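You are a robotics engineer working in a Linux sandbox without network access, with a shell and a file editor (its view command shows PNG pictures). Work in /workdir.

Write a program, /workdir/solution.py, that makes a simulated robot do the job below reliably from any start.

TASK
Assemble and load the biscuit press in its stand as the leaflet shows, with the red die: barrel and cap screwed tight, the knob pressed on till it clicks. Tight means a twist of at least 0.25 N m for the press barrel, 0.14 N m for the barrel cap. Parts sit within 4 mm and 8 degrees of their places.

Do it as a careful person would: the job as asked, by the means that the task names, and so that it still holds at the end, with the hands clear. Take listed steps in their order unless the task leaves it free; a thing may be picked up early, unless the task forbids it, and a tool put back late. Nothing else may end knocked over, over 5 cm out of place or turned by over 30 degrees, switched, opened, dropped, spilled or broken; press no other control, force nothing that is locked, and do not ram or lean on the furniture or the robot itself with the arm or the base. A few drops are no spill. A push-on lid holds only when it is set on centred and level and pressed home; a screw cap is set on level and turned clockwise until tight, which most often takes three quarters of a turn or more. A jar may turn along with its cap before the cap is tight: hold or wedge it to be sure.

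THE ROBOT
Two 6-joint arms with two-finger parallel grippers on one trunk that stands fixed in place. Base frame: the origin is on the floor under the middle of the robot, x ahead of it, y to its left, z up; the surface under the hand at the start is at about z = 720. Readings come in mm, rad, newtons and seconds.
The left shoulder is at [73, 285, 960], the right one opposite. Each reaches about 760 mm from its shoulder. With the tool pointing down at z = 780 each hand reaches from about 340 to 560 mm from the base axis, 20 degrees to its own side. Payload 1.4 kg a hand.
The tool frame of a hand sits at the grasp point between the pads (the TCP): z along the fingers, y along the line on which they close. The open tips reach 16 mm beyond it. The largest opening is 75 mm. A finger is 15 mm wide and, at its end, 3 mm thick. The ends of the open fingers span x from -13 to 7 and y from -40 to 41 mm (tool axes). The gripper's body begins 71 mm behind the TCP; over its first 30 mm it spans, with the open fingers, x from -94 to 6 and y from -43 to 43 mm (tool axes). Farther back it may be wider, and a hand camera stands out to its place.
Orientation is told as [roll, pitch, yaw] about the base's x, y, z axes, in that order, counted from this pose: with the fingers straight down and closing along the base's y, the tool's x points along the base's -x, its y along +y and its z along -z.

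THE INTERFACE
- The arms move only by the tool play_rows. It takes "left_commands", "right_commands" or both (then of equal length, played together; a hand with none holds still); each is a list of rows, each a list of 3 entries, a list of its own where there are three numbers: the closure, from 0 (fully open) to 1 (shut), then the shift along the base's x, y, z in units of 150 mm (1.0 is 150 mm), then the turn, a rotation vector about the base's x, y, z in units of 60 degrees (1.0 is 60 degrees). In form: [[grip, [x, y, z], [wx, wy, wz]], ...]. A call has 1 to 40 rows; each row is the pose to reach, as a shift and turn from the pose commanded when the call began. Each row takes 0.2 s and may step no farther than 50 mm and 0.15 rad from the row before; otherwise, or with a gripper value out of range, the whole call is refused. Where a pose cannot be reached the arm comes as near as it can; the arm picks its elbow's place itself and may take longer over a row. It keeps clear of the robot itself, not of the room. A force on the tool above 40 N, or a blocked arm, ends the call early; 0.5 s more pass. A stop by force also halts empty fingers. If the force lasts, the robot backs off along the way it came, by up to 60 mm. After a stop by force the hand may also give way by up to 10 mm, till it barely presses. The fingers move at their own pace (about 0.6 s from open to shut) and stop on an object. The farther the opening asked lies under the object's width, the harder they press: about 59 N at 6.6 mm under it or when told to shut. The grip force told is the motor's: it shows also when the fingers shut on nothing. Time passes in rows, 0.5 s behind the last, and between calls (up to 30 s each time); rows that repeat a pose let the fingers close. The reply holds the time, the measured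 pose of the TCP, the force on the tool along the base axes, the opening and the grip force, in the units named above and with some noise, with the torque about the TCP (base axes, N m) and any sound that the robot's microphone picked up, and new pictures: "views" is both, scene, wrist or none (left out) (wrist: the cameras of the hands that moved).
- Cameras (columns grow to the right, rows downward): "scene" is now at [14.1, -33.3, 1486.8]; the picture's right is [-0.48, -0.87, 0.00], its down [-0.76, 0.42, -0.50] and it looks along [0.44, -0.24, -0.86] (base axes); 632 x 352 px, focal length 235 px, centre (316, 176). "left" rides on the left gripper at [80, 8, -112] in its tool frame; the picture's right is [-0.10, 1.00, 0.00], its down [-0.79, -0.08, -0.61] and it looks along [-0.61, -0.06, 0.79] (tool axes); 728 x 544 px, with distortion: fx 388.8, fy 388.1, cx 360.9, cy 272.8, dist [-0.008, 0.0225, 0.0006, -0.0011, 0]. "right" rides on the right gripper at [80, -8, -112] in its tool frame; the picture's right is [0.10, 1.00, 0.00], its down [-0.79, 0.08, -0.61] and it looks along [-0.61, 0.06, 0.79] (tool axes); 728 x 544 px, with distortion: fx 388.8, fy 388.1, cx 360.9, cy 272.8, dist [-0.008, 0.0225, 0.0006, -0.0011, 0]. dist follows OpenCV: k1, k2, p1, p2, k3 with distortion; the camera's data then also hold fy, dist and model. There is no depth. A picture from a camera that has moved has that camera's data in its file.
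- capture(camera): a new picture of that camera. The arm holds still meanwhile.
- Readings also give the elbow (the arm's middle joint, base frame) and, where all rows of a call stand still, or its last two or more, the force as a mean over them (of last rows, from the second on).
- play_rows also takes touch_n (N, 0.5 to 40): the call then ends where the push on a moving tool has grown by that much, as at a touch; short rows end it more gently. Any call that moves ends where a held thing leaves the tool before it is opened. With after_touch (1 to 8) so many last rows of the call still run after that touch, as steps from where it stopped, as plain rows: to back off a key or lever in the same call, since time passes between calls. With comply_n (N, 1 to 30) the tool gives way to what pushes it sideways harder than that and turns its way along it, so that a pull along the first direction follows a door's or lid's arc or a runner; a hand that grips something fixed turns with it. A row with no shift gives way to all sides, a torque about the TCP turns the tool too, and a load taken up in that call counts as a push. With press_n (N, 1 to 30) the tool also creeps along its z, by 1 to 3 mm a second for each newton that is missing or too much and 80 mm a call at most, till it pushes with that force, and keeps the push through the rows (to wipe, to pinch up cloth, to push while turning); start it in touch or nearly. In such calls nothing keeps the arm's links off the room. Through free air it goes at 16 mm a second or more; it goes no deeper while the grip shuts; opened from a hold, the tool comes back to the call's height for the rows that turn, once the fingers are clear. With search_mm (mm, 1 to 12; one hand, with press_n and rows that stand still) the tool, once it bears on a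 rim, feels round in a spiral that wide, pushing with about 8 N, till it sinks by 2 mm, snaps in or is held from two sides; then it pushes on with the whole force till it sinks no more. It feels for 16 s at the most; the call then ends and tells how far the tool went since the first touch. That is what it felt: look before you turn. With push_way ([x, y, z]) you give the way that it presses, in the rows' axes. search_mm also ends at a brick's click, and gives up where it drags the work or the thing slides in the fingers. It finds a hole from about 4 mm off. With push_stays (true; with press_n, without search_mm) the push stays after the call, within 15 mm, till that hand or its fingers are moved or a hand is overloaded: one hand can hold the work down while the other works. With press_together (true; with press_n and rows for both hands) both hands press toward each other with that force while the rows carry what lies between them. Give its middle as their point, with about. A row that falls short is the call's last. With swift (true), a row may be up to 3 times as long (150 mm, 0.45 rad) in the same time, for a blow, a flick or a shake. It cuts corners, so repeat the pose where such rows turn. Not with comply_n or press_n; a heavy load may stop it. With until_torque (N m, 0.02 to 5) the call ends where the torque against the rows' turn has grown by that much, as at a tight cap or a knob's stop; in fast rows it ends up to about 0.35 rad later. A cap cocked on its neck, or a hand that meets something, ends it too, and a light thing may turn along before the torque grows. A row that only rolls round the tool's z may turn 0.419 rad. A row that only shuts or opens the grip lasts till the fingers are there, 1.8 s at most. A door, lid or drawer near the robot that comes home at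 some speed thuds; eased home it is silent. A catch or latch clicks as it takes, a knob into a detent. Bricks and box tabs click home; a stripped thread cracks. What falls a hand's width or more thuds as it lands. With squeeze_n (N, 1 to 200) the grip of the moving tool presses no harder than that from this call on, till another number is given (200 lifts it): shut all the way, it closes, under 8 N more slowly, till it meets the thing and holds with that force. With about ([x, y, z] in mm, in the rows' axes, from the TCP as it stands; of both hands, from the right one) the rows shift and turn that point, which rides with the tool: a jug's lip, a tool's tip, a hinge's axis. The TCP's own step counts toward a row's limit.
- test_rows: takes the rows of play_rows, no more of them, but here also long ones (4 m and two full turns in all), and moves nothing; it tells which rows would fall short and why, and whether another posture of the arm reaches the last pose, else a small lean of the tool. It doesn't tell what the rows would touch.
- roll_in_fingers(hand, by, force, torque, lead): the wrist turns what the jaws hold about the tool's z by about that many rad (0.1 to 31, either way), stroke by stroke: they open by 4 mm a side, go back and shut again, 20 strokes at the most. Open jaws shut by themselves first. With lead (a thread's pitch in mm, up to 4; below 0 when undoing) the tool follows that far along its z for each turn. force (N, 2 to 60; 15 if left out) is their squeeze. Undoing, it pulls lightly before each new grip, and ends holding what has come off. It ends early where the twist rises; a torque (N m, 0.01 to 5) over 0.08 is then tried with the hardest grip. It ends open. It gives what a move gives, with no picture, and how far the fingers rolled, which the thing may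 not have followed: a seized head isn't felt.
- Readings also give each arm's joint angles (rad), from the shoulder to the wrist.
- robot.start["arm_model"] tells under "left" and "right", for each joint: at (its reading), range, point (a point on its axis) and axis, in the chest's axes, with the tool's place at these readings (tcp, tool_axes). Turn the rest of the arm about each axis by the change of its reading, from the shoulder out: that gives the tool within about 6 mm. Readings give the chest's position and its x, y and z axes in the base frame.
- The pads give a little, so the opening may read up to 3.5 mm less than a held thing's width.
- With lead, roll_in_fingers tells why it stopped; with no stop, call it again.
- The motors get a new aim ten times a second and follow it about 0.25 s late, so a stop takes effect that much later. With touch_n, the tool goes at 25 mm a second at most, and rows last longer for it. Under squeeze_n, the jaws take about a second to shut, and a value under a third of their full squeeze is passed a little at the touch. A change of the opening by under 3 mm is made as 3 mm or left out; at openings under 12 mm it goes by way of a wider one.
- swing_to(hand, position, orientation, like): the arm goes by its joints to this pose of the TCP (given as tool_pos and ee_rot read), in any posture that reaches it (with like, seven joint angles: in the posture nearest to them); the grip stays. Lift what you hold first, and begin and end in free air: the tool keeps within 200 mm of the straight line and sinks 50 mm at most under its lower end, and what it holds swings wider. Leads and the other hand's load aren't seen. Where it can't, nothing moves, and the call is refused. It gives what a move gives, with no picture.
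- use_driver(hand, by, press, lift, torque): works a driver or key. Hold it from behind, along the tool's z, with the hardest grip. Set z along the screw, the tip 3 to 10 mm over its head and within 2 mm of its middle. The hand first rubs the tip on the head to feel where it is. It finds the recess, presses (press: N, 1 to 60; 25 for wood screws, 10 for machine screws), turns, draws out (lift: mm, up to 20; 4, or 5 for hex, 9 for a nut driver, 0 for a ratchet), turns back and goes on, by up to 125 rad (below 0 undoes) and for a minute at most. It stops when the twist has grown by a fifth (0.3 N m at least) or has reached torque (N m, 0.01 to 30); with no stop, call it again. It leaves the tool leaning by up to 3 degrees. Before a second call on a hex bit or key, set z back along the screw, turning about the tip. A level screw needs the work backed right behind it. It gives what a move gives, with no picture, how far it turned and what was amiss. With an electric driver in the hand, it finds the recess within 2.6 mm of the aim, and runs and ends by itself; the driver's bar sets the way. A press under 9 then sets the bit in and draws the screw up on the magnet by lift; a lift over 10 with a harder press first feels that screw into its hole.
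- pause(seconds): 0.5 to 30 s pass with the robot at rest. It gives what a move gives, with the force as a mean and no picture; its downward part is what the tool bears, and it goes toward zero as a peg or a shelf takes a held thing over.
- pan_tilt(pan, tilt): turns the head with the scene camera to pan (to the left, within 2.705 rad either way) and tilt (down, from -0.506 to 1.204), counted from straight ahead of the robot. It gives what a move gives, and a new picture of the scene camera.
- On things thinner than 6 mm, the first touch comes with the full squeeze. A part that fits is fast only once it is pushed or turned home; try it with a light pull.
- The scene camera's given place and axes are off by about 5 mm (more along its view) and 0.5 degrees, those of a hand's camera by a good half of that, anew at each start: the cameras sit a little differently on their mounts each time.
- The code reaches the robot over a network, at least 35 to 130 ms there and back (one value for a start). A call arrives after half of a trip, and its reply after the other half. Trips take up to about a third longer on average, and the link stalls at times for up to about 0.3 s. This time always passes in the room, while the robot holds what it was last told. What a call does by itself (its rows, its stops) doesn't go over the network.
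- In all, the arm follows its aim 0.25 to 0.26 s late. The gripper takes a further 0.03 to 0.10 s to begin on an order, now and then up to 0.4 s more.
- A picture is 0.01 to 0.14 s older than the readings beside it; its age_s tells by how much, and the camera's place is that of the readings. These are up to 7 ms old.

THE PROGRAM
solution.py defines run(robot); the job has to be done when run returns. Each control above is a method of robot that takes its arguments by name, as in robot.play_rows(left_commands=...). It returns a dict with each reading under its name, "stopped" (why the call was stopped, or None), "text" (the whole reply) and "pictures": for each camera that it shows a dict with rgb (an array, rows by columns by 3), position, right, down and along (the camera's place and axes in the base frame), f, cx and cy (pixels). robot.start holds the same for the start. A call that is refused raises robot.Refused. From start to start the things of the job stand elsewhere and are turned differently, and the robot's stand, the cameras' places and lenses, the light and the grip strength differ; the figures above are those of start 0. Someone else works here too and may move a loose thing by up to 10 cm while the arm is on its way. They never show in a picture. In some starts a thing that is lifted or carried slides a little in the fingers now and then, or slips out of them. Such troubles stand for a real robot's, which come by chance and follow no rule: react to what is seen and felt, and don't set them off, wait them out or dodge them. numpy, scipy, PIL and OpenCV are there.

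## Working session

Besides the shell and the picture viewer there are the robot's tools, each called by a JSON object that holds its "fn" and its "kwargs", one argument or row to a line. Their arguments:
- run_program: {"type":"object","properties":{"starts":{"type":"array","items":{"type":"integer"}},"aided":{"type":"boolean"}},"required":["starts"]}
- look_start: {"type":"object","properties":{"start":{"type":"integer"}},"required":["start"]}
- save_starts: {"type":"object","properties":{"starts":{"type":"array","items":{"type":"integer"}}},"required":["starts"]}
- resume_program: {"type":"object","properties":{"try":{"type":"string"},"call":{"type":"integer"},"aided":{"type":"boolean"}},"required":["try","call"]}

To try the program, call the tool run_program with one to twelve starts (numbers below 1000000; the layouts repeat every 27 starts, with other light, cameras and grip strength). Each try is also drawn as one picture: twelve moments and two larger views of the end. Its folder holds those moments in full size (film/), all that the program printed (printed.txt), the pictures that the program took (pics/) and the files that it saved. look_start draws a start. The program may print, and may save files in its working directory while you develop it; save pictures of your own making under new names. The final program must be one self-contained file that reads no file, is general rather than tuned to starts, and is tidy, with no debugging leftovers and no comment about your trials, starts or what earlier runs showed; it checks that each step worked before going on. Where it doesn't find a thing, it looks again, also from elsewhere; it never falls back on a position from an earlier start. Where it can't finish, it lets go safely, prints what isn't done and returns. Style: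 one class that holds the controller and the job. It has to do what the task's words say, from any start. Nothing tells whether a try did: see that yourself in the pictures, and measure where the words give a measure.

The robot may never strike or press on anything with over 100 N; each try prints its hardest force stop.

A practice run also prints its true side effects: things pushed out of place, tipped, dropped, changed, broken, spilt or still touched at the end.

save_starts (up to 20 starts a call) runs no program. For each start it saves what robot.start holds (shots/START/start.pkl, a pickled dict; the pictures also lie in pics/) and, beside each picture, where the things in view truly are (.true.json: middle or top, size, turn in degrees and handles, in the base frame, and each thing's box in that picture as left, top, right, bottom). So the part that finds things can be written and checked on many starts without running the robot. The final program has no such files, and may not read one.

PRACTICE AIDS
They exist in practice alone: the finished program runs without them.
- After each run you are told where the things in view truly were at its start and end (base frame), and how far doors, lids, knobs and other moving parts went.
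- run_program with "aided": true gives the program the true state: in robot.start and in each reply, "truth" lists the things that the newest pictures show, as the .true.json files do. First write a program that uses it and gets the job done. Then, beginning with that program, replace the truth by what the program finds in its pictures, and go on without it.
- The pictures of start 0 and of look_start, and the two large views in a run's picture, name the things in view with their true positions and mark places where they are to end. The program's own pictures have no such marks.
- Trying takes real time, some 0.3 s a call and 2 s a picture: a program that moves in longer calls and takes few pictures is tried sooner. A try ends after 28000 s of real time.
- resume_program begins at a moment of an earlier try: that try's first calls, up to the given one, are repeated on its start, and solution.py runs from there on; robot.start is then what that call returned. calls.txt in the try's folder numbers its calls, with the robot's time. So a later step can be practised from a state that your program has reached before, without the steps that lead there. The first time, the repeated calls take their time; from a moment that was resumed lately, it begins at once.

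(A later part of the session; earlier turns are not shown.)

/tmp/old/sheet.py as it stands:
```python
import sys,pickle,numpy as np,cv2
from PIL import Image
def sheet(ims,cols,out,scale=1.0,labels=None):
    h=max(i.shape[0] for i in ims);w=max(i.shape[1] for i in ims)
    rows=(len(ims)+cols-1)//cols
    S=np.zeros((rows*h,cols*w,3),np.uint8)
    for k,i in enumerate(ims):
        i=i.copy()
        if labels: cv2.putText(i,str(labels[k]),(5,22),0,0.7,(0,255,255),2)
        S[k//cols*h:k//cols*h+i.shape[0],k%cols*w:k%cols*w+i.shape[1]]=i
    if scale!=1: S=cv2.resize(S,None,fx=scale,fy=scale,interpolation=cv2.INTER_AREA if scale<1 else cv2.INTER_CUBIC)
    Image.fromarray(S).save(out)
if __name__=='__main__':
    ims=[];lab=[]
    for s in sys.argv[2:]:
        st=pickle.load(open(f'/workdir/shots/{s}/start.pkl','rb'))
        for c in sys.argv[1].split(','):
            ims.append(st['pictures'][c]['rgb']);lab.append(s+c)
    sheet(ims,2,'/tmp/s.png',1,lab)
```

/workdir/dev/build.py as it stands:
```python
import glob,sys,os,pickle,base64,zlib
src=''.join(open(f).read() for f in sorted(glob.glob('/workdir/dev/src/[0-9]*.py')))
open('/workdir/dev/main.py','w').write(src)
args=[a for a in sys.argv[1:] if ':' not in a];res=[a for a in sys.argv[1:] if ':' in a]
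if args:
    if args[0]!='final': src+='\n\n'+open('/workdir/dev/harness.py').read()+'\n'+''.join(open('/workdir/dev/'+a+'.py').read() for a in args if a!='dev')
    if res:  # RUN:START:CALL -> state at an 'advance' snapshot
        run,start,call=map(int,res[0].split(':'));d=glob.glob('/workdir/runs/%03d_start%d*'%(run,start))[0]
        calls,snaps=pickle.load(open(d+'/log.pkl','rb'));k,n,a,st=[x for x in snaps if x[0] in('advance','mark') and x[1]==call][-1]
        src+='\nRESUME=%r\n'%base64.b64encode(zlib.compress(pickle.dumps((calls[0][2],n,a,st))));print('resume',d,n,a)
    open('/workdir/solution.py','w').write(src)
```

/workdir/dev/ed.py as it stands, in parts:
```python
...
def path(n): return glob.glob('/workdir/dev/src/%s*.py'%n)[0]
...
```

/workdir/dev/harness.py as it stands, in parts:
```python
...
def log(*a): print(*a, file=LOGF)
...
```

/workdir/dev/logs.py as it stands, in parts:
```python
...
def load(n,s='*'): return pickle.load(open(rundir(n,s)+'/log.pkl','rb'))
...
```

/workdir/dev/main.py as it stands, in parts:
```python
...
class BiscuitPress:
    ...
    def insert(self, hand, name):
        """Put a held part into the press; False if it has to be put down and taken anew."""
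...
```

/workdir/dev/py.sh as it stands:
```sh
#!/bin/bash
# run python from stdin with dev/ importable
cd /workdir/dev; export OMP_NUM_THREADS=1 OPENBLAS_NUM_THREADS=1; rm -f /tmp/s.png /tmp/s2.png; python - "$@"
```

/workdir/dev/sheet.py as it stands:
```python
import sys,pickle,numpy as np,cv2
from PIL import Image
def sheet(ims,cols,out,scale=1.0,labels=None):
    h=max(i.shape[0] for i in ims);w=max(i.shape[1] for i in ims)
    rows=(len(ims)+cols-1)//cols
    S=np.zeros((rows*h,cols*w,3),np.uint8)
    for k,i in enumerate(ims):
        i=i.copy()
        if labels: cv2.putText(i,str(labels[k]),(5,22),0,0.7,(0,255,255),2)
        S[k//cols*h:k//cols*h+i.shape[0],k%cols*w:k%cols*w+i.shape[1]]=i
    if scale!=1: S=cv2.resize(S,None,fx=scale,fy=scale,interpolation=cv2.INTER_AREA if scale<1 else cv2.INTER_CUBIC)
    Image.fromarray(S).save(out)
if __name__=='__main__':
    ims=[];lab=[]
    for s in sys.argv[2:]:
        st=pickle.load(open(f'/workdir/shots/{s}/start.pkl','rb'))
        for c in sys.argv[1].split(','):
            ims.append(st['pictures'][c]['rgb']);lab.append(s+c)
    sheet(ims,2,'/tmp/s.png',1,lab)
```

```bash
cd /workdir; python dev/build.py final; awk 'length>120' solution.py | wc -l; wc -l solution.py; grep -n "def clasp" -A40 solution.py; grep -n "squeeze" solution.py
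```

```text
0
2195 solution.py
1679:    def clasp(self, hand, name, squeeze):
1680-        """Shut the fingers; tells whether they have met something as wide as the part."""
1681-        self.grip(hand, 0, squeeze_n=squeeze)
1682-        width = self.note(self.robot.pause(seconds=0.5))[hand + "_gripper_width"]
1683-        return JOB[name].width - 8 < width < JOB[name].width + 6
1684-
1685-    def take(self, hand, name, frame):
1686-        """Note a part as gripped at this pose in the tool, and lift it clear; the pads may have squared it."""
1687-        height = HOVER if self.parents[name] == "board" else JOB[name].entries[0] + 10 - self.height(name)
1688-        axis = frame[:3, 2] * (1, 0, 1) / norm(frame[::2, 2])
1689-        square = pose(PAD) @ pose(turn=np.cross(frame[:3, 2], axis)) @ pose(-PAD) @ frame
1690-        square[1, 3] = 0
1691-        askew = twist(inv(square) @ frame)
1692-        self.origin, self.setbacks = self.world(hand) @ frame, 0
1693-        self.believe(name, square, grip_doubt(square, 1.2, 2.0) + np.outer(askew, askew), hand)
1694-        self.lift(hand, height)
1695-        self.inspect(hand, name)
1696-
1697-    def release(self, hand, name):
1698-        """Stop pushing and open the fingers."""
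1699-        self.droop[hand] = np.zeros(6)
1700-        self.glide(hand, self.world(hand))
1701-        self.grip(hand, open_width(name))
1702-
1703-    def let_go(self, hand, name, parent="board"):
1704-        """Leave a part where it is and draw the hand away."""
1705-        if self.held(hand):
1706-            self.attach(name, parent, spread(1.5, 1.5))
1707-        self.release(hand, name)
1708-        self.lift(hand, BACK_OFF)
1709-
1710-    def choose_spot(self, hand, name, wanted):
1711-        """Where to put a held part down: at one of the wanted poses, else at a free one, else where it lay.
1712-
1713-        The part leans a little if the hand has no room otherwise.
1714-        """
1715-        turns = spin(Z, np.arange(-4, 5) * 3 * DEG if name == "ring" else np.arange(72) * 5 * DEG)
1716-        choices = filter(None, (wanted, self.rest_poses(name), [self.origin]))
1717-        for spots, tilt in product(choices, np.array([0, 8, -8, 16, -16]) * DEG):
1718-            flat = np.vstack([spot @ turns for spot in spots])
1719-            leaning = flat @ spin(self.frames[name][1, :3], tilt)
371:def squeezed(shape, axis, width):
735:# of its middles. Gripped with its squeeze (N), it is as wide as its width.
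738:                   tip=13.5, middles=[12], squeeze=60, width=57),
740:                  tip=5, middles=[4.5], squeeze=20, width=46.5),
742:                     tip=48, middles=[60, 30, 88], squeeze=60, width=52),
744:                    tip=60, middles=[35], squeeze=3, width=36),
746:                      tip=46, middles=[40, 46], squeeze=40, width=9),
748:                  tip=4, middles=[9.5], squeeze=40, width=57),
750:                   tip=13, middles=[20], squeeze=60, width=34.5),
911:            shape = squeezed(shape, self.frames[name][1, :3], self.reply[self.parents[name] + "_gripper_width"] + 0.5)
1442:        return cost + 1.5 * lean(tools @ FINGERS_DOWN) + 3 * abs(tools[..., 2, 1]) + overhang / JOB[name].squeeze
1673:        if not self.clasp(hand, name, part.squeeze):
1679:    def clasp(self, hand, name, squeeze):
1681:        self.grip(hand, 0, squeeze_n=squeeze)
1993:    def reach_down(self, hand, name, hold, squeeze):
1998:        return self.clasp(hand, name, squeeze)
```

```bash
cd /workdir; grep -n "def grip" -A22 solution.py | sed -n 1,70p; sed -n 1650,1684p solution.py; sed -n 1985,2060p solution.py; ls -d */ | head -30
```

```text
795:def grip_doubt(frame, shift, turn, cant=0.6):
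796-    """Covariance of a part at this pose in the tool: it can slide, turn and cant between the pads."""
797-    local = adjoint(inv(frame) @ pose(PAD))
798-    own = spread(0.01, (0.01, 0.01, 0.5 * turn))
799-    return local @ spread((shift, 0.4, shift), (cant, turn, cant)) @ local.T + own
800-
801-
802-class BiscuitPress:
803-    """Sees, plans and moves, and with that does the job."""
804-
805-    def __init__(self, robot):
806-        self.robot = robot
807-        self.reply = robot.start
808-        self.joints = {hand: backward(hand, self.reading(hand)) for hand in SIDE}
809-        self.play = dict.fromkeys(SIDE, 0.0)
810-        self.droop = {hand: np.zeros(6) for hand in SIDE}
811-        self.command = {hand: self.reading(hand) for hand in SIDE}
812-        self.opening = {hand: robot.start[hand + "_gripper_width"] for hand in SIDE}
813-        self.adrift = set()         # hands whose commanded pose is known only roughly
814-        self.lost = set()           # things that are not where they were last seen
815-        self.slack = 0.0            # how much closer than usual the hands may come to other things
816-        self.clicked = False        # whether the knob has been heard to click
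817-        self.twists = {}            # the twists that the screwed parts have stood
--
1405:    def grip(self, hand, opening, **options):
1406-        self.opening[hand] = opening
1407-        self.send(hand, self.command[hand][None], **options)
1408-
1409-    def park(self, hand):
1410-        if hand != self.bracing and norm((self.world(hand) - parking(hand))[:3, 3]) > 40:
1411-            self.travel(hand, parking(hand))
1412-
1413-    # ------------------------------------------------------------ planning
1414-
1415-    def seat(self, name, height):
1416-        """An upright pose on the axis of a part's base, once that is in the stand, at this height over its foot."""
1417-        frame, base = self.world("stand"), JOB[name].base
1418-        foot = self.world(base) if self.due(name) else self.seat(base, JOB[base].seat)
1419-        frame[:3, 3] = carry(foot, height * Z[None])[0]
1420-        return frame
1421-
1422-    def collar(self):
1423-        """An upright pose where the plunger's rod leaves the cap."""
1424-        return self.seat("knob", self.height("cap") + 2 * MODELS["cap"].centre[2] - self.height("plunger"))
1425-
1426-    def due(self, name):
1427-        """Whether the base of a part is in the stand."""
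    def pick(self, name, plan):
        """Take a part as planned; False if it turns out to be elsewhere or is missed."""
        hand, part = plan.hand, JOB[name]
        grasp = inv(self.world(name)) @ plan.frame @ plan.grasp
        self.park(other_hand(hand))
        self.opening[hand] = open_width(name)
        planned = self.world(name) @ grasp
        self.travel(hand, planned @ slide(Z, -BACK_OFF))
        for back in (22, 0):
            view = self.look(hand)
            if not (shows(view, name) and self.confirm(view, name, spread(2, 5), SURE_SUPPORT)):
                self.tried.append(planned)
                self.disbelieve(name)
                return False
            goal = self.world(name) @ grasp
            if self.mistaken(view, name) or pose_gap(planned, goal) > 14:
                self.lift(hand, HOVER)
                return False
            self.tried += [goal] * (back > 0)
            self.glide(hand, goal @ slide(Z, -back), 12, touch_n=15)
        self.look(hand)
        goal = self.world(name) @ grasp
        self.settle(hand, goal, PAD, 1.2, 3)
        if not self.clasp(hand, name, part.squeeze):
            self.let_go(hand, name)
            return False
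        self.take(hand, name, inv(self.world(hand)) @ goal @ inv(plan.grasp))
        return True

    def clasp(self, hand, name, squeeze):
        """Shut the fingers; tells whether they have met something as wide as the part."""
        self.grip(hand, 0, squeeze_n=squeeze)
        width = self.note(self.robot.pause(seconds=0.5))[hand + "_gripper_width"]
        return JOB[name].width - 8 < width < JOB[name].width + 6

        return sample(view.tints["yellow"] * view.free, project(view, mouth)[None]).mean() > 100

    def hover(self, hand, name, hold):
        """Bring an open hand over a part in the press."""
        self.park(other_hand(hand))
        self.opening[hand] = open_width(name)
        self.travel(hand, self.seat(name, self.height(name) + HOVER) @ hold)

    def reach_down(self, hand, name, hold, squeeze):
        """Grip a part that is in the press."""
        goal = self.seat(name, self.height(name)) @ hold
        self.glide(hand, goal, 6)
        self.settle(hand, goal, PAD, 0.8, 3)
        return self.clasp(hand, name, squeeze)

    def screw(self, name):
        """Turn a part down its thread, stroke by stroke; True once it is tight at the bottom."""
        part, (hand, stroke) = JOB[name], self.plan_stroke(name)
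        # The motors measure a twist well only while the wrist is not bent sideways.
        straight = stroke[abs(self.aim(hand, self.seat(name, part.seat) @ stroke[:-3])[:, 4]).argmin()]
        self.hover(hand, name, stroke[0])
        snug = False
        for _ in range(int(8 * 2 * np.pi / STROKE_STEP / len(stroke))):
            self.expect_stand(self.look(hand))
            axis, hold = self.seat(name, self.height(name)), straight if snug else stroke[0]
            if not self.reach_down(hand, name, hold, 60 if snug else 9):
                break
            stopped = self.tighten(hand, name) if snug else self.wind(hand, axis, stroke)
            turned = bearing(inv(axis) @ self.world(hand) @ inv(hold))
            self.frames[name] = self.frames[name] @ slide(Z, -PITCH * turned / (2 * np.pi))
            self.loosen(name, spread((0.1, 0.1, 0.5), 0.1))
            self.loosen("stand", spread((0.5, 0.5, 0), (0, 0, 1)))
            self.release(hand, name)
            if snug and stopped:
                self.lift(hand, BACK_OFF)
                self.check_seat(hand, name, self.height(name))
                return self.in_place(name) and self.height(name) < (part.rest + part.seat) / 2
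            snug = not snug and (stopped or self.height(name) < part.seat + 0.5)
            back = bearing(inv(axis) @ self.world(hand) @ inv(stroke[0])) - snug * bearing(straight @ inv(stroke[0]))
            turns = spin(Z, np.linspace(-back, 0, 12))
            self.follow(hand, self.aim(hand, axis @ turns @ (straight if snug else stroke[0])), 0.8)
        self.let_go(hand, name)
        return False

    def wind(self, hand, axis, stroke):
        """Take a lightly gripped part through one stroke; True if it resists on the way."""
        angles = np.arange(2 * len(stroke) - 1) * STROKE_STEP / 2
        sink = np.minimum(3, angles / DEG) + PITCH * angles / (2 * np.pi)
        tools = axis @ slide(Z, -sink) @ spin(Z, -angles) @ stroke[0]
        return bool(self.steer(hand, tools, until_torque=0.2)["stopped"])

    def tighten(self, hand, name):
        """Twist a part ever harder while pressing the stand down; True once it stands a surely tight twist."""
        start, wanted = self.world(hand), TIGHT[name] + TWIST_MARGIN
        torque, turned, twists = wanted, 0.0, [0.0]
        for _ in range(14):
            if not self.bear(hand, None, 12.0, torque):
                self.bear(hand, None, 4.0, torque)
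            twists.append(self.reply[hand + "_moment"][2])
            before, turned = turned, bearing(self.world(hand) @ inv(start))
            if turned - before < 0.6 * DEG and np.mean(twists[-2:]) > wanted:
                self.twists[name] = np.mean(twists[-2:])
                return True
            if turned > 15 * DEG:
                break
            torque = min(torque + np.clip(wanted + 0.08 - twists[-1], 0, 0.15), 2.5 * wanted)
        return False

    def push_stand(self, shift):
        """Push the stand at its base by about this shift; the board slides along."""
        hand, way, tool = self.plan_push(shift / norm(shift))
        grasp = inv(self.world("stand")) @ tool
        self.park(other_hand(hand))
        self.opening[hand] = 0
        self.travel(hand, slide(Z, BACK_OFF) @ tool)
        self.expect_stand(self.look(hand))
__pycache__/
dev/
pics/
runs/
shots/
start0/
```

```bash
cd /workdir; ls runs 2>/dev/null | tail -20; ls; cat dev/rl.py | head -40
```

```text
056_start27
056_start30
056_start32
056_start48
056_start51
056_start53
057_start141
057_start142
057_start143
057_start145
057_start146
057_start147
057_start148
057_start149
057_start150
057_start154
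057_start157
057_start178
059_start147
060_start147
__pycache__
dev
out.txt
pics
runs
shots
solution.py
start0
"load harness logs"
import sys,pickle,glob,time,copy;sys.path.insert(0,'/workdir/dev')
from main import *
from PIL import Image
from truths import truth
from sheet import sheet
np.set_printoptions(precision=1,suppress=True,linewidth=220)
TN={'stand':'press stand','ring':'winged nose ring','die':'flower die','green die':'clover die','yellow die':'ring die','barrel':'press barrel','dough':'dough log','plunger':'plunger','cap':'barrel cap','knob':'plunger knob','board':'white prep board'}
def dirs(n,s='*'): return sorted(glob.glob(f'/workdir/runs/{int(n):03d}_start{s}'),key=lambda d:int(d.split('start')[-1]))
class Run:
    def __init__(s,d,start=None):
        if start is not None: d=dirs(d,start)[0]
        s.d=d;s.start=int(d.split('start')[-1].split('_')[0]);s.calls,s.snaps=pickle.load(open(d+'/log.pkl','rb'))
        s.files=sorted((f for f in glob.glob(d+'/pics/*.png') if not f.split('/')[-1].startswith('000')),key=lambda f:int(f.split('/')[-1].split('_')[0]))
        s.pn={};k=0
        for i,c in enumerate(s.calls):
            for cam in (c[2]['pictures'] if i else ()): s.pn[i,cam]=s.files[k];assert s.files[k].endswith(cam+'.png');k+=1
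    def pic(s,n,cam): return {**s.calls[n][2]['pictures'][cam],'rgb':np.array(Image.open(s.pn[n,cam]).convert('RGB'))}
    def bot(s,n,kind='study'):
        k,n,a,st=[x for x in s.snaps if x[0]==kind and x[1]==n][0];b=BiscuitPress.__new__(BiscuitPress);b.__dict__.update(copy.deepcopy(st));b.reply=s.calls[n][2];b.views=[];b.__dict__.setdefault('phantoms',{n:[] for n in MODELS});return b,a
    def looks(s): return [(x[1],x[2][0]) for x in s.snaps if x[0]=='study']
    def restudy(s,n):
        b,(h,f)=s.bot(n);v=b.study(h,s.pic(n,h),f);return b,v
def overlay(b,v,rgb,names=None,crop=None):
    im=(255*(rgb/255.)**0.8).astype(np.uint8);eye=b.world('board')@v.eye
    for n in names or b.things():
        p,_=sight(v,MODELS[n],inv(eye)@b.world(n),b.occluders(v.camera,n));r=v.seen.get(n)
        for u in project(v,carry(inv(eye)@b.world(n),p))[::1]: cv2.circle(im,tuple((u*16).round().astype(int)),10,(0,220,0) if r is None or r.good else (255,0,255),-1,cv2.LINE_AA,4)
    return np.ascontiguousarray(im[::-1,::-1])
def show(run,ns,cols=2,over=True,scale=1.0):
    ims=[]
    for n in ns:
        b,(h,eye)=run.bot(n,'studied');b0,v=run.restudy(n);v.eye=eye;rgb=run.pic(n,h)['rgb']
        ims.append(overlay(b,v,rgb) if over else np.ascontiguousarray(rgb[::-1,::-1]))
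    sheet(ims,cols,'/tmp/s.png',scale,ns)
def terr(b,s,n):
    T=truth(s%27);B=T['white prep board'];Bp=pose([*B['centre'][:2],730],Z*B['yaw']*DEG)
    f=inv(b.world('board'))@b.world(n);sk=carry(f,MODELS[n].skin);c=carry(f,MODELS[n].centre[None])[0]
    return c-carry(inv(Bp),np.array([T[TN[n]]['centre']]))[0],lean(f)/DEG-T[TN[n]]['tilt']
```

```bash
cd /workdir/dev; cat > /tmp/dg.py <<'E'
import pickle,glob,sys
sys.path.insert(0,'/workdir/dev')
import numpy as np
from rl import *
for d in sorted(glob.glob('/workdir/runs/05[2-9]_start*')+glob.glob('/workdir/runs/060*')):
    try: calls,snaps=pickle.load(open(d+'/log.pkl','rb'))
    except Exception as ex: continue
    for i,c in enumerate(calls):
        if i and c[1].get('squeeze_n')==3:
            h='left' if 'left_commands' in c[1] else 'right'
            out=[]
            for j in range(i,min(i+60,len(calls))):
                cc=calls[j]; r=cc[1].get(h+'_commands')
                if r and r[-1][0]<0.99: break
                out.append((cc[2][h+'_gripper_width'],cc[2][h+'_finger_force']))
            o=np.array(out)
            print(d.split('/')[-1],i,h,len(o),'first',o[:3].tolist(),'min w',o[:,0].min(),'max f',o[:,1].max())
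E
python build.py >/dev/null; timeout 200 ./py.sh < /tmp/dg.py; cd ..; python dev/build.py final
```

```text
053_start124 346 right 16 first [[34.6, 6.7], [33.8, 3.6], [33.8, 3.6]] min w 33.8 max f 6.7
053_start139 226 right 15 first [[34.8, 9.5], [33.7, 3.9], [33.7, 3.7]] min w 33.7 max f 9.5
053_start27 237 right 16 first [[36.2, 1.2], [33.0, 4.7], [33.0, 4.8]] min w 33.0 max f 5.0
053_start43 273 right 16 first [[33.6, 6.1], [33.2, 4.0], [33.2, 4.0]] min w 33.2 max f 6.1
053_start66 220 right 14 first [[36.7, 1.5], [32.8, 5.0], [32.9, 5.3]] min w 32.8 max f 5.4
053_start67 208 right 13 first [[33.6, 6.8], [33.2, 4.0], [33.2, 4.8]] min w 33.2 max f 6.8
053_start70 418 right 16 first [[33.8, 9.1], [32.8, 4.5], [32.8, 4.1]] min w 32.8 max f 9.1
053_start76 266 left 16 first [[35.4, 12.3], [33.7, 4.6], [33.7, 3.9]] min w 33.7 max f 12.3
056_start127 242 left 14 first [[36.9, 2.5], [33.4, 4.8], [33.4, 4.8]] min w 33.4 max f 4.9
056_start151 273 right 14 first [[34.3, 5.8], [33.7, 3.7], [33.7, 3.5]] min w 33.7 max f 5.8
056_start27 242 right 6 first [[34.8, 9.0], [33.8, 3.4], [33.8, 3.9]] min w 33.8 max f 9.0
056_start27 264 left 12 first [[32.8, 4.9], [32.8, 4.9], [32.8, 5.0]] min w 31.0 max f 6.4
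056_start27 287 right 16 first [[33.5, 8.5], [32.8, 3.6], [32.8, 2.8]] min w 32.8 max f 8.5
056_start30 337 right 5 first [[33.0, 6.7], [32.6, 5.4], [32.6, 5.8]] min w 32.6 max f 6.7
056_start30 357 right 11 first [[33.7, 5.3], [33.3, 3.7], [33.3, 3.9]] min w 33.3 max f 5.3
056_start30 384 right 4 first [[35.7, 2.3], [35.7, 2.5], [21.4, 0.1]] min w 0.0 max f 39.1
056_start30 403 right 12 first [[35.4, 4.9], [34.7, 3.1], [34.7, 2.8]] min w 34.7 max f 4.9
056_start30 425 right 10 first [[35.4, 2.4], [35.4, 2.4], [35.4, 2.2]] min w 35.4 max f 2.6
056_start32 260 right 6 first [[34.3, 4.2], [34.3, 2.9], [34.3, 3.1]] min w 34.3 max f 4.2
056_start32 279 right 11 first [[33.8, 3.7], [33.8, 3.7], [33.8, 4.0]] min w 33.6 max f 4.3
056_start32 302 right 11 first [[35.5, 10.7], [33.8, 3.4], [33.8, 4.1]] min w 33.8 max f 10.7
056_start48 170 left 5 first [[35.7, 4.4], [35.3, 2.2], [35.3, 2.9]] min w 35.3 max f 4.4
056_start51 191 right 6 first [[35.2, 11.3], [33.8, 4.4], [33.8, 3.7]] min w 33.8 max f 11.3
056_start53 266 right 6 first [[34.3, 6.1], [33.8, 3.8], [33.8, 3.8]] min w 33.8 max f 6.1
056_start53 287 right 11 first [[34.3, 7.9], [33.6, 3.7], [33.6, 3.4]] min w 33.6 max f 7.9
056_start53 309 left 11 first [[36.2, 1.7], [33.1, 4.7], [33.1, 4.9]] min w 33.1 max f 5.1
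060_start147 68 right 12 first [[36.3, 1.6], [33.0, 4.6], [33.0, 4.5]] min w 33.0 max f 4.7
060_start147 99 right 12 first [[36.0, 1.7], [30.4, 13.2], [27.1, 6.3]] min w 27.1 max f 13.2
```

```bash
cd /workdir; python dev/build.py final; cp solution.py dev/final_061.py; cp -r dev/src dev/src_061; python -c "import solution; print('ok')"; python -m pyflakes solution.py 2>/dev/null | head; grep -n "truth\|pickle\|open(" solution.py | head; tail -30 solution.py
```

```text
ok
            elif self.opening[hand] == 0:
                self.grip(hand, 75)
                self.lift(hand, BACK_OFF)
            self.park(hand)
        return True

    def run(self):
        """Do the job; whatever goes wrong, end with the hands clear and say what is left."""
        to_do = list(JOB)
        try:
            self.persist(self.survey)
            self.persist(self.secure, "barrel")
            while to_do:
                self.persist(self.advance, to_do[0])
                to_do.pop(0)
            if self.home:
                self.persist(self.put_stand_back)
            twists = ", ".join(f"the {name} stood {torque:.2f} N m" for name, torque in self.twists.items())
            print(f"The press is assembled and loaded: {twists}, and the knob clicked.")
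        except Exception as trouble:
            undone = f"fitting the {', '.join(to_do)}" if to_do else "putting the stand back"
            print(f"Not done: {undone} ({trouble}).")
        try:
            self.persist(self.withdraw)
        except Exception as trouble:
            print(f"The hands could not be taken clear ({trouble}).")


def run(robot):
    BiscuitPress(robot).run()
```

{"fn": "run_program", "kwargs": {
  "starts": [152,153,155,156,158,159,161,162,163,164]
}}

```text
start 152: the program ran to its end; ended at 1346 s after 601 calls; force stops 0; side effects: none; picture: runs/061_start152/film.png
truly, at the start (base frame, mm): press stand middle [502.0, 87.0, 744.0], turned -72.0 degrees; winged nose ring middle [367.0, 84.0, 742.0], turned 6.0 degrees; flower die middle [371.0, 255.0, 734.0], turned -93.0 degrees; dough log middle [693.0, 56.0, 740.0], turned -91.0 degrees; plunger middle [503.0, -277.0, 763.0], turned 12.0 degrees; press barrel middle [474.0, 318.0, 757.0], turned -1.0 degrees; barrel cap middle [382.0, -93.0, 739.0], turned 96.0 degrees; plunger knob middle [620.0, -112.0, 744.0], turned 38.0 degrees; clover die middle [505.0, 248.0, 734.0], turned -89.0 degrees; white prep board middle [504.0, -17.0, 725.0], turned -89.0 degrees; ring die middle [585.0, 225.0, 734.0], turned -89.0 degrees
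truly, at the end (base frame, mm): press stand middle [503.0, 87.0, 744.0], turned -72.0 degrees; winged nose ring middle [502.0, 87.0, 758.0], turned -72.0 degrees; plunger middle [502.0, 87.0, 862.0], turned 42.0 degrees; press barrel middle [502.0, 87.0, 809.0], turned -70.0 degrees; barrel cap middle [502.0, 87.0, 857.0], turned -128.0 degrees; plunger knob middle [502.0, 87.0, 898.0], turned 107.0 degrees; sugared doughnut middle [528.0, -569.0, 888.0]; clover die middle [505.0, 248.0, 734.0], turned -89.0 degrees; sugared doughnut middle [620.0, -571.0, 888.0]; doughnut tray middle [575.0, -630.0, 878.0], turned -90.0 degrees; cooking apple middle [471.0, -524.0, 666.0], turned -8.0 degrees; sugared doughnut middle [530.0, -688.0, 888.0]; ring die middle [585.0, 224.0, 734.0], turned -89.0 degrees
truly, parts that move: pasta roller crank turns from 0 (shut) to 360 (open) degrees: -0 at the start, -0 to -0 on the way, -0 at the end; cooking apple basket slides from 0 (shut) to 250 (open) mm: 0 at the start, 0 to 0 on the way, 0 at the end
Recovering from a stop: stopped in row 1 (left hand): the held thing left the tool; the commanded pose is now the measured one.
Looking for the dough again.
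Looking for the dough again.
The press is assembled and loaded: the barrel stood 0.61 N m, the cap stood 0.60 N m, and the knob clicked.

start 153: the program ran to its end; ended at 1138 s after 482 calls; force stops 0; side effects: none; picture: runs/061_start153/film.png
truly, at the start (base frame, mm): press stand middle [477.0, -75.0, 744.0], turned -120.0 degrees; winged nose ring middle [412.0, 346.0, 742.0], turned -166.0 degrees; flower die middle [372.0, 216.0, 734.0], turned 43.0 degrees; dough log middle [466.0, -291.0, 765.0], turned -77.0 degrees; plunger middle [539.0, -341.0, 763.0], turned -82.0 degrees; press barrel middle [483.0, 97.0, 757.0], turned 173.0 degrees; barrel cap middle [364.0, 132.0, 739.0], turned 94.0 degrees; plunger knob middle [357.0, -251.0, 744.0], turned 128.0 degrees; white prep board middle [468.0, 2.0, 725.0], turned -91.0 degrees; clover die middle [479.0, 266.0, 734.0], turned -91.0 degrees; ring die middle [559.0, 240.0, 734.0], turned -91.0 degrees
truly, at the end (base frame, mm): press stand middle [478.0, -75.0, 744.0], turned -120.0 degrees; winged nose ring middle [477.0, -75.0, 758.0], turned 59.0 degrees; plunger middle [477.0, -75.0, 862.0], turned -57.0 degrees; press barrel middle [477.0, -75.0, 809.0], turned 66.0 degrees; barrel cap middle [477.0, -75.0, 857.0], turned -120.0 degrees; plunger knob middle [477.0, -75.0, 898.0], turned 99.0 degrees; clover die middle [479.0, 266.0, 734.0], turned -91.0 degrees; sugared doughnut middle [570.0, -571.0, 888.0]; doughnut tray middle [525.0, -630.0, 878.0], turned -90.0 degrees; sugared doughnut middle [480.0, -688.0, 888.0]; cooking apple middle [421.0, -524.0, 666.0], turned -8.0 degrees; ring die middle [559.0, 240.0, 734.0], turned -91.0 degrees; sugared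 doughnut middle [571.0, -688.0, 888.0]; cooking apple middle [429.0, -617.0, 666.0], turned -29.0 degrees; cooking apple middle [535.0, -517.0, 666.0], turned 2.0 degrees
truly, parts that move: pasta roller crank turns from 0 (shut) to 360 (open) degrees: -0 at the start, -0 to -0 on the way, -0 at the end; cooking apple basket slides from 0 (shut) to 250 (open) mm: 0 at the start, 0 to 0 on the way, 0 at the end
Looking for the barrel again.
The press is assembled and loaded: the barrel stood 0.62 N m, the cap stood 0.42 N m, and the knob clicked.

start 155: the program ran to its end; ended at 1165 s after 521 calls; force stops 0; side effects: none; picture: runs/061_start155/film.png
truly, at the start (base frame, mm): press stand middle [554.0, -127.0, 744.0], turned 71.0 degrees; winged nose ring middle [414.0, -7.0, 742.0], turned 112.0 degrees; flower die middle [384.0, 217.0, 733.0], turned 38.0 degrees; dough log middle [601.0, -256.0, 765.0], turned -116.0 degrees; plunger middle [421.0, -191.0, 763.0], turned -107.0 degrees; press barrel middle [631.0, 33.0, 757.0], turned -109.0 degrees; barrel cap middle [525.0, -268.0, 739.0], turned 161.0 degrees; plunger knob middle [514.0, -364.0, 744.0], turned 36.0 degrees; white prep board middle [526.0, -106.0, 725.0], turned -91.0 degrees; clover die middle [533.0, 159.0, 734.0], turned -91.0 degrees; ring die middle [613.0, 133.0, 734.0], turned -91.0 degrees
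truly, at the end (base frame, mm): press stand middle [555.0, -127.0, 744.0], turned 70.0 degrees; winged nose ring middle [555.0, -126.0, 758.0], turned 70.0 degrees; plunger middle [554.0, -126.0, 862.0], turned -96.0 degrees; press barrel middle [555.0, -126.0, 809.0], turned 77.0 degrees; barrel cap middle [555.0, -126.0, 857.0], turned -7.0 degrees; plunger knob middle [554.0, -126.0, 898.0], turned 127.0 degrees; clover die middle [533.0, 159.0, 734.0], turned -91.0 degrees
truly, parts that move: pasta roller crank turns from 0 (shut) to 360 (open) degrees: -0 at the start, -0 to -0 on the way, -0 at the end; cooking apple basket slides from 0 (shut) to 250 (open) mm: 0 at the start, 0 to 0 on the way, 0 at the end
Looking for the barrel again.
The press is assembled and loaded: the barrel stood 0.61 N m, the cap stood 0.41 N m, and the knob clicked.

start 156: the program ran to its end; ended at 1526 s after 685 calls; force stops 0; side effects: none; picture: runs/061_start156/film.png
truly, at the start (base frame, mm): press stand middle [541.0, 60.0, 744.0], turned -139.0 degrees; winged nose ring middle [250.0, 112.0, 742.0], turned -29.0 degrees; flower die middle [335.0, 19.0, 734.0], turned -120.0 degrees; dough log middle [400.0, 102.0, 765.0], turned 86.0 degrees; plunger middle [587.0, -73.0, 763.0], turned -147.0 degrees; press barrel middle [394.0, -42.0, 757.0], turned 167.0 degrees; barrel cap middle [430.0, 205.0, 739.0], turned -156.0 degrees; plunger knob middle [666.0, -182.0, 744.0], turned -145.0 degrees; ring die middle [308.0, 296.0, 734.0], turned -45.0 degrees; white prep board middle [417.0, 66.0, 725.0], turned -45.0 degrees; clover die middle [234.0, 257.0, 734.0], turned -45.0 degrees; biscuit press leaflet middle [629.0, 416.0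, 1006.0], turned -44.0 degrees; green prep board middle [467.0, 113.0, 590.0], turned -45.0 degrees
truly, at the end (base frame, mm): press stand middle [541.0, 59.0, 744.0], turned -140.0 degrees; winged nose ring middle [541.0, 59.0, 758.0], turned 40.0 degrees; plunger middle [540.0, 60.0, 862.0], turned -179.0 degrees; press barrel middle [541.0, 59.0, 809.0], turned 61.0 degrees; barrel cap middle [541.0, 59.0, 857.0], turned 80.0 degrees; plunger knob middle [540.0, 60.0, 898.0], turned 31.0 degrees; ring die middle [309.0, 296.0, 734.0], turned -45.0 degrees; clover die middle [234.0, 257.0, 734.0], turned -45.0 degrees; biscuit press leaflet middle [629.0, 416.0, 1006.0], turned -44.0 degrees; white prep board middle [417.0, 65.0, 725.0], turned -45.0 degrees
truly, parts that move: pasta roller crank turns from 0 (shut) to 360 (open) degrees: -0 at the start, -0 to -0 on the way, -0 at the end; cooking apple basket slides from 0 (shut) to 250 (open) mm: 0 at the start, 0 to 0 on the way, 0 at the end
Looking for the barrel again.
Recovering from a stop: stopped in row 1 (left hand): the held thing left the tool; the commanded pose is now the measured one.
Looking for the cap again.
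Looking for the cap again.
Looking for the plunger again.
The press is assembled and loaded: the barrel stood 0.65 N m, the cap stood 0.52 N m, and the knob clicked.

start 158: the program ran to its end; ended at 1068 s after 467 calls; force stops 0; side effects: none; picture: runs/061_start158/film.png
truly, at the start (base frame, mm): press stand middle [470.0, -111.0, 744.0], turned 143.0 degrees; winged nose ring middle [254.0, -91.0, 739.0], turned -77.0 degrees; flower die middle [324.0, 243.0, 734.0], turned 14.0 degrees; dough log middle [521.0, -240.0, 765.0], turned -173.0 degrees; plunger middle [531.0, -446.0, 763.0], turned 5.0 degrees; press barrel middle [539.0, 40.0, 757.0], turned 17.0 degrees; barrel cap middle [311.0, -262.0, 739.0], turned -78.0 degrees; plunger knob middle [450.0, -338.0, 744.0], turned -5.0 degrees; white prep board middle [405.0, -100.0, 725.0], turned -90.0 degrees; clover die middle [410.0, 165.0, 734.0], turned -90.0 degrees; ring die middle [490.0, 140.0, 734.0], turned -90.0 degrees; sugared doughnut middle [428.0, -669.0, 888.0]; sugared doughnut middle [520.0, -671.0, 888.0]; pasta roller crank middle [753.0, -345.0, 928.0], turned to -0.0 degrees (shut 0.0, open 360.0)
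truly, at the end (base frame, mm): press stand middle [470.0, -111.0, 744.0], turned 142.0 degrees; winged nose ring middle [470.0, -111.0, 758.0], turned 142.0 degrees; plunger middle [469.0, -111.0, 862.0], turned 28.0 degrees; press barrel middle [470.0, -111.0, 809.0], turned -137.0 degrees; barrel cap middle [470.0, -111.0, 857.0], turned -148.0 degrees; plunger knob middle [469.0, -111.0, 898.0], turned 98.0 degrees; sugared doughnut middle [428.0, -669.0, 888.0]; clover die middle [410.0, 165.0, 734.0], turned -90.0 degrees; sugared doughnut middle [520.0, -671.0, 888.0]; white prep board middle [405.0, -100.0, 725.0], turned -90.0 degrees; ring die middle [490.0, 140.0, 734.0], turned -90.0 degrees; doughnut tray middle [475.0, -730.0, 878.0], turned -90.0 degrees; cooking apple middle [371.0, -624.0, 666.0], turned -8.0 degrees
truly, parts that move: pasta roller crank turns from 0 (shut) to 360 (open) degrees: -0 at the start, -0 to -0 on the way, -0 at the end; pasta roller front roll turns from 0 (shut) to 360 (open) degrees: 0 at the start, 0 to 0 on the way, 0 at the end; cooking apple basket slides from 0 (shut) to 250 (open) mm: 0 at the start, 0 to 0 on the way, 0 at the end
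The press is assembled and loaded: the barrel stood 0.64 N m, the cap stood 0.56 N m, and the knob clicked.

start 159: the program ran to its end; ended at 1465 s after 617 calls; force stops 0; side effects: none; picture: runs/061_start159/film.png
truly, at the start (base frame, mm): press stand middle [461.0, -52.0, 744.0], turned -68.0 degrees; winged nose ring middle [573.0, 132.0, 742.0], turned -153.0 degrees; flower die middle [357.0, 80.0, 734.0], turned -84.0 degrees; dough log middle [582.0, -136.0, 765.0], turned -123.0 degrees; plunger middle [520.0, -284.0, 763.0], turned -118.0 degrees; press barrel middle [339.0, 304.0, 757.0], turned -83.0 degrees; barrel cap middle [337.0, -270.0, 739.0], turned -73.0 degrees; plunger knob middle [328.0, -124.0, 744.0], turned 170.0 degrees; sugared doughnut middle [478.0, -519.0, 888.0]; clover die middle [482.0, 304.0, 734.0], turned -91.0 degrees; sugared doughnut middle [570.0, -521.0, 888.0]; doughnut tray middle [525.0, -580.0, 878.0], turned -90.0 degrees; cooking apple middle [421.0, -474.0, 666.0], turned -8.0 degrees; ring die middle [561.0, 277.0, 734.0], turned -91.0 degrees; sugared doughnut middle [480.0, -638.0, 888.0]; cooking apple middle [535.0, -467.0, 666.0], turned 2.0 degrees
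truly, at the end (base frame, mm): press stand middle [461.0, -52.0, 744.0], turned -68.0 degrees; winged nose ring middle [461.0, -52.0, 758.0], turned 111.0 degrees; plunger middle [461.0, -52.0, 862.0], turned 171.0 degrees; press barrel middle [461.0, -52.0, 809.0], turned -10.0 degrees; barrel cap middle [461.0, -52.0, 857.0], turned -150.0 degrees; plunger knob middle [461.0, -52.0, 898.0], turned 160.0 degrees; sugared doughnut middle [478.0, -519.0, 888.0]; clover die middle [482.0, 304.0, 734.0], turned -91.0 degrees; sugared doughnut middle [570.0, -521.0, 888.0]; doughnut tray middle [525.0, -580.0, 878.0], turned -90.0 degrees; sugared doughnut middle [480.0, -638.0, 888.0]; cooking apple middle [421.0, -474.0, 666.0], turned -8.0 degrees; ring die middle [562.0, 277.0, 734.0], turned -91.0 degrees; sugared doughnut middle [571.0, -638.0, 888.0]; cooking apple middle [429.0, -567.0, 666.0], turned -29.0 degrees; cooking apple middle [535.0, -467.0, 666.0], turned 2.0 degrees
truly, parts that move: pasta roller crank turns from 0 (shut) to 360 (open) degrees: -0 at the start, -0 to -0 on the way, -0 at the end; cooking apple basket slides from 0 (shut) to 250 (open) mm: 0 at the start, 0 to 0 on the way, 0 at the end
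Recovering from a stop: stopped in row 19 (right hand): the held thing left the tool; the commanded pose is now the measured one.
Looking for the plunger again.
Looking for the plunger again.
The press is assembled and loaded: the barrel stood 0.77 N m, the cap stood 0.48 N m, and the knob clicked.

start 161: the program ran to its end; ended at 269 s after 87 calls; force stops 0; side effects: press barrel on the floor; picture: runs/061_start161/film.png
truly, at the start (base frame, mm): press stand middle [542.0, -115.0, 744.0], turned 155.0 degrees; winged nose ring middle [303.0, -105.0, 742.0], turned -73.0 degrees; flower die middle [446.0, 132.0, 734.0], turned -13.0 degrees; dough log middle [381.0, -417.0, 765.0], turned 73.0 degrees; plunger middle [457.0, -289.0, 763.0], turned 178.0 degrees; press barrel middle [359.0, 272.0, 757.0], turned 124.0 degrees; barrel cap middle [300.0, -358.0, 739.0], turned -19.0 degrees; plunger knob middle [377.0, -190.0, 744.0], turned -3.0 degrees; white prep board middle [428.0, -62.0, 725.0], turned -90.0 degrees; clover die middle [434.0, 203.0, 734.0], turned -90.0 degrees; sugared doughnut middle [428.0, -619.0, 888.0]; ring die middle [514.0, 178.0, 734.0], turned -90.0 degrees; cooking apple middle [371.0, -574.0, 666.0], turned -8.0 degrees; pasta roller crank middle [753.0, -295.0, 928.0], turned to -0.0 degrees (shut 0.0, open 360.0); doughnut tray middle [475.0, -680.0, 878.0], turned -90.0 degrees; cooking apple middle [485.0, -567.0, 666.0], turned 2.0 degrees
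truly, at the end (base frame, mm): press stand middle [542.0, -115.0, 744.0], turned 155.0 degrees; winged nose ring middle [303.0, -105.0, 742.0], turned -73.0 degrees; flower die middle [446.0, 132.0, 734.0], turned -13.0 degrees; dough log middle [381.0, -417.0, 765.0], turned 73.0 degrees; plunger middle [457.0, -289.0, 763.0], turned 178.0 degrees; barrel cap middle [300.0, -358.0, 739.0], turned -19.0 degrees; plunger knob middle [377.0, -190.0, 744.0], turned -3.0 degrees; sugared doughnut middle [428.0, -619.0, 888.0]; clover die middle [434.0, 203.0, 734.0], turned -90.0 degrees; doughnut tray middle [475.0, -680.0, 878.0], turned -90.0 degrees; cooking apple middle [371.0, -574.0, 666.0], turned -8.0 degrees; sugared doughnut middle [430.0, -738.0, 888.0]; ring die middle [514.0, 178.0, 734.0], turned -90.0 degrees; white prep board middle [428.0, -62.0, 725.0], turned -90.0 degrees; cooking apple middle [485.0, -567.0, 666.0], turned 2.0 degrees
truly, parts that move: pasta roller crank turns from 0 (shut) to 360 (open) degrees: -0 at the start, -0 to -0 on the way, -0 at the end; pasta roller front roll turns from 0 (shut) to 360 (open) degrees: 0 at the start, 0 to 0 on the way, 0 at the end
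Recovering from a stop: stopped in row 10 (left hand): the held thing left the tool; the commanded pose is now the measured one.
Looking for the barrel again.
Not done: fitting the ring, die, barrel, dough, plunger, cap, knob (the barrel was not found).

start 162: the program ran to its end; ended at 1113 s after 479 calls; force stops 0; side effects: none; picture: runs/061_start162/film.png
truly, at the start (base frame, mm): press stand middle [442.0, -84.0, 744.0], turned -93.0 degrees; winged nose ring middle [384.0, 39.0, 742.0], turned 2.0 degrees; flower die middle [336.0, 129.0, 734.0], turned 169.0 degrees; dough log middle [389.0, -201.0, 765.0], turned -147.0 degrees; plunger middle [325.0, -392.0, 763.0], turned -177.0 degrees; press barrel middle [561.0, -61.0, 757.0], turned -162.0 degrees; barrel cap middle [488.0, -455.0, 737.0], turned -56.0 degrees; plunger knob middle [525.0, -244.0, 744.0], turned -163.0 degrees; white prep board middle [462.0, -85.0, 725.0], turned -93.0 degrees; clover die middle [479.0, 179.0, 734.0], turned -93.0 degrees; ring die middle [558.0, 151.0, 734.0], turned -93.0 degrees
truly, at the end (base frame, mm): press stand middle [442.0, -84.0, 744.0], turned -93.0 degrees; winged nose ring middle [442.0, -84.0, 758.0], turned 87.0 degrees; plunger middle [442.0, -83.0, 862.0], turned -179.0 degrees; press barrel middle [442.0, -84.0, 809.0], turned 59.0 degrees; barrel cap middle [442.0, -84.0, 857.0], turned 163.0 degrees; plunger knob middle [442.0, -83.0, 898.0], turned -84.0 degrees; clover die middle [479.0, 180.0, 734.0], turned -93.0 degrees; sugared doughnut middle [478.0, -669.0, 888.0]; ring die middle [558.0, 151.0, 734.0], turned -93.0 degrees; sugared doughnut middle [570.0, -671.0, 888.0]; white prep board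 middle [462.0, -85.0, 725.0], turned -93.0 degrees; cooking apple middle [421.0, -624.0, 666.0], turned -8.0 degrees
truly, parts that move: pasta roller crank turns from 0 (shut) to 360 (open) degrees: -0 at the start, -0 to -0 on the way, -0 at the end; cooking apple basket slides from 0 (shut) to 250 (open) mm: 0 at the start, 0 to 0 on the way, 0 at the end
Looking for the barrel again.
Looking for the cap again.
The press is assembled and loaded: the barrel stood 0.64 N m, the cap stood 0.48 N m, and the knob clicked.

start 163: the program ran to its end; ended at 1158 s after 509 calls; force stops 0; side effects: none; picture: runs/061_start163/film.png
truly, at the start (base frame, mm): press stand middle [296.0, -8.0, 744.0], turned -167.0 degrees; winged nose ring middle [313.0, 127.0, 742.0], turned -9.0 degrees; flower die middle [426.0, 102.0, 734.0], turned -98.0 degrees; dough log middle [467.0, 23.0, 765.0], turned -104.0 degrees; plunger middle [304.0, -336.0, 763.0], turned 12.0 degrees; press barrel middle [196.0, 217.0, 751.0], turned -117.0 degrees; barrel cap middle [217.0, -135.0, 738.0], turned -98.0 degrees; plunger knob middle [500.0, -329.0, 744.0], turned -105.0 degrees; white prep board middle [361.0, -43.0, 725.0], turned -89.0 degrees; clover die middle [360.0, 222.0, 734.0], turned -89.0 degrees; ring die middle [441.0, 199.0, 734.0], turned -89.0 degrees; pasta roller crank middle [703.0, -295.0, 928.0], turned to -0.0 degrees (shut 0.0, open 360.0); sugared doughnut middle [378.0, -619.0, 888.0]; sugared doughnut middle [470.0, -621.0, 888.0]; cooking apple middle [321.0, -574.0, 666.0], turned -8.0 degrees
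truly, at the end (base frame, mm): press stand middle [296.0, -8.0, 744.0], turned -168.0 degrees; winged nose ring middle [296.0, -8.0, 758.0], turned 11.0 degrees; plunger middle [296.0, -8.0, 862.0], turned 176.0 degrees; press barrel middle [296.0, -8.0, 809.0], turned 131.0 degrees; barrel cap middle [296.0, -8.0, 857.0], turned 119.0 degrees; plunger knob middle [296.0, -8.0, 898.0], turned 54.0 degrees; sugared doughnut middle [378.0, -619.0, 888.0]; clover die middle [360.0, 222.0, 734.0], turned -89.0 degrees; sugared doughnut middle [470.0, -621.0, 888.0]; ring die middle [441.0, 199.0, 734.0], turned -89.0 degrees; doughnut tray middle [425.0, -680.0, 878.0], turned -90.0 degrees; sugared doughnut middle [380.0, -738.0, 888.0]; cooking apple middle [321.0, -574.0, 666.0], turned -8.0 degrees; cooking apple middle [435.0, -567.0, 666.0], turned 2.0 degrees; sugared doughnut middle [471.0, -738.0, 888.0]; pasta roller crank middle [703.0, -295.0, 928.0], turned to -0.0 degrees (shut 0.0, open 360.0)
truly, parts that move: pasta roller crank turns from 0 (shut) to 360 (open) degrees: -0 at the start, -0 to -0 on the way, -0 at the end
Looking for the cap again.
The press is assembled and loaded: the barrel stood 0.48 N m, the cap stood 0.52 N m, and the knob clicked.

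start 164: the program ran to its end; ended at 1269 s after 527 calls; force stops 0; side effects: none; picture: runs/061_start164/film.png
truly, at the start (base frame, mm): press stand middle [557.0, 151.0, 744.0], turned -138.0 degrees; winged nose ring middle [249.0, 190.0, 742.0], turned 68.0 degrees; flower die middle [380.0, 189.0, 734.0], turned 40.0 degrees; dough log middle [375.0, 48.0, 765.0], turned -80.0 degrees; plunger middle [627.0, -139.0, 763.0], turned 151.0 degrees; press barrel middle [464.0, 227.0, 757.0], turned 127.0 degrees; barrel cap middle [539.0, -161.0, 739.0], turned -113.0 degrees; plunger knob middle [634.0, 89.0, 744.0], turned 116.0 degrees; white prep board middle [432.0, 138.0, 725.0], turned -49.0 degrees; clover die middle [262.0, 341.0, 734.0], turned -49.0 degrees; ring die middle [339.0, 375.0, 734.0], turned -49.0 degrees; biscuit press leaflet middle [612.0, 446.0, 1005.0], turned -46.0 degrees
truly, at the end (base frame, mm): press stand middle [557.0, 150.0, 744.0], turned -139.0 degrees; winged nose ring middle [557.0, 150.0, 758.0], turned 42.0 degrees; plunger middle [558.0, 150.0, 862.0], turned 143.0 degrees; press barrel middle [557.0, 150.0, 809.0], turned -97.0 degrees; barrel cap middle [557.0, 150.0, 857.0], turned 95.0 degrees; plunger knob middle [558.0, 150.0, 898.0], turned 24.0 degrees; clover die middle [262.0, 341.0, 734.0], turned -49.0 degrees; ring die middle [339.0, 375.0, 734.0], turned -49.0 degrees; biscuit press leaflet middle [612.0, 446.0, 1005.0], turned -46.0 degrees; white prep board middle [432.0, 138.0, 725.0], turned -49.0 degrees
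truly, parts that move: pasta roller crank turns from 0 (shut) to 360 (open) degrees: -0 at the start, -0 to -0 on the way, -0 at the end; pasta roller front roll turns from 0 (shut) to 360 (open) degrees: 0 at the start, 0 to 0 on the way, 0 at the end; cooking apple basket slides from 0 (shut) to 250 (open) mm: 0 at the start, 0 to 0 on the way, 0 at the end; pasta roller back roll turns from 0 (shut) to 360 (open) degrees: -0 at the start, -0 to -0 on the way, -0 at the end
Looking for the ring again.
Looking for the barrel again.
The press is assembled and loaded: the barrel stood 0.62 N m, the cap stood 0.39 N m, and the knob clicked.
```

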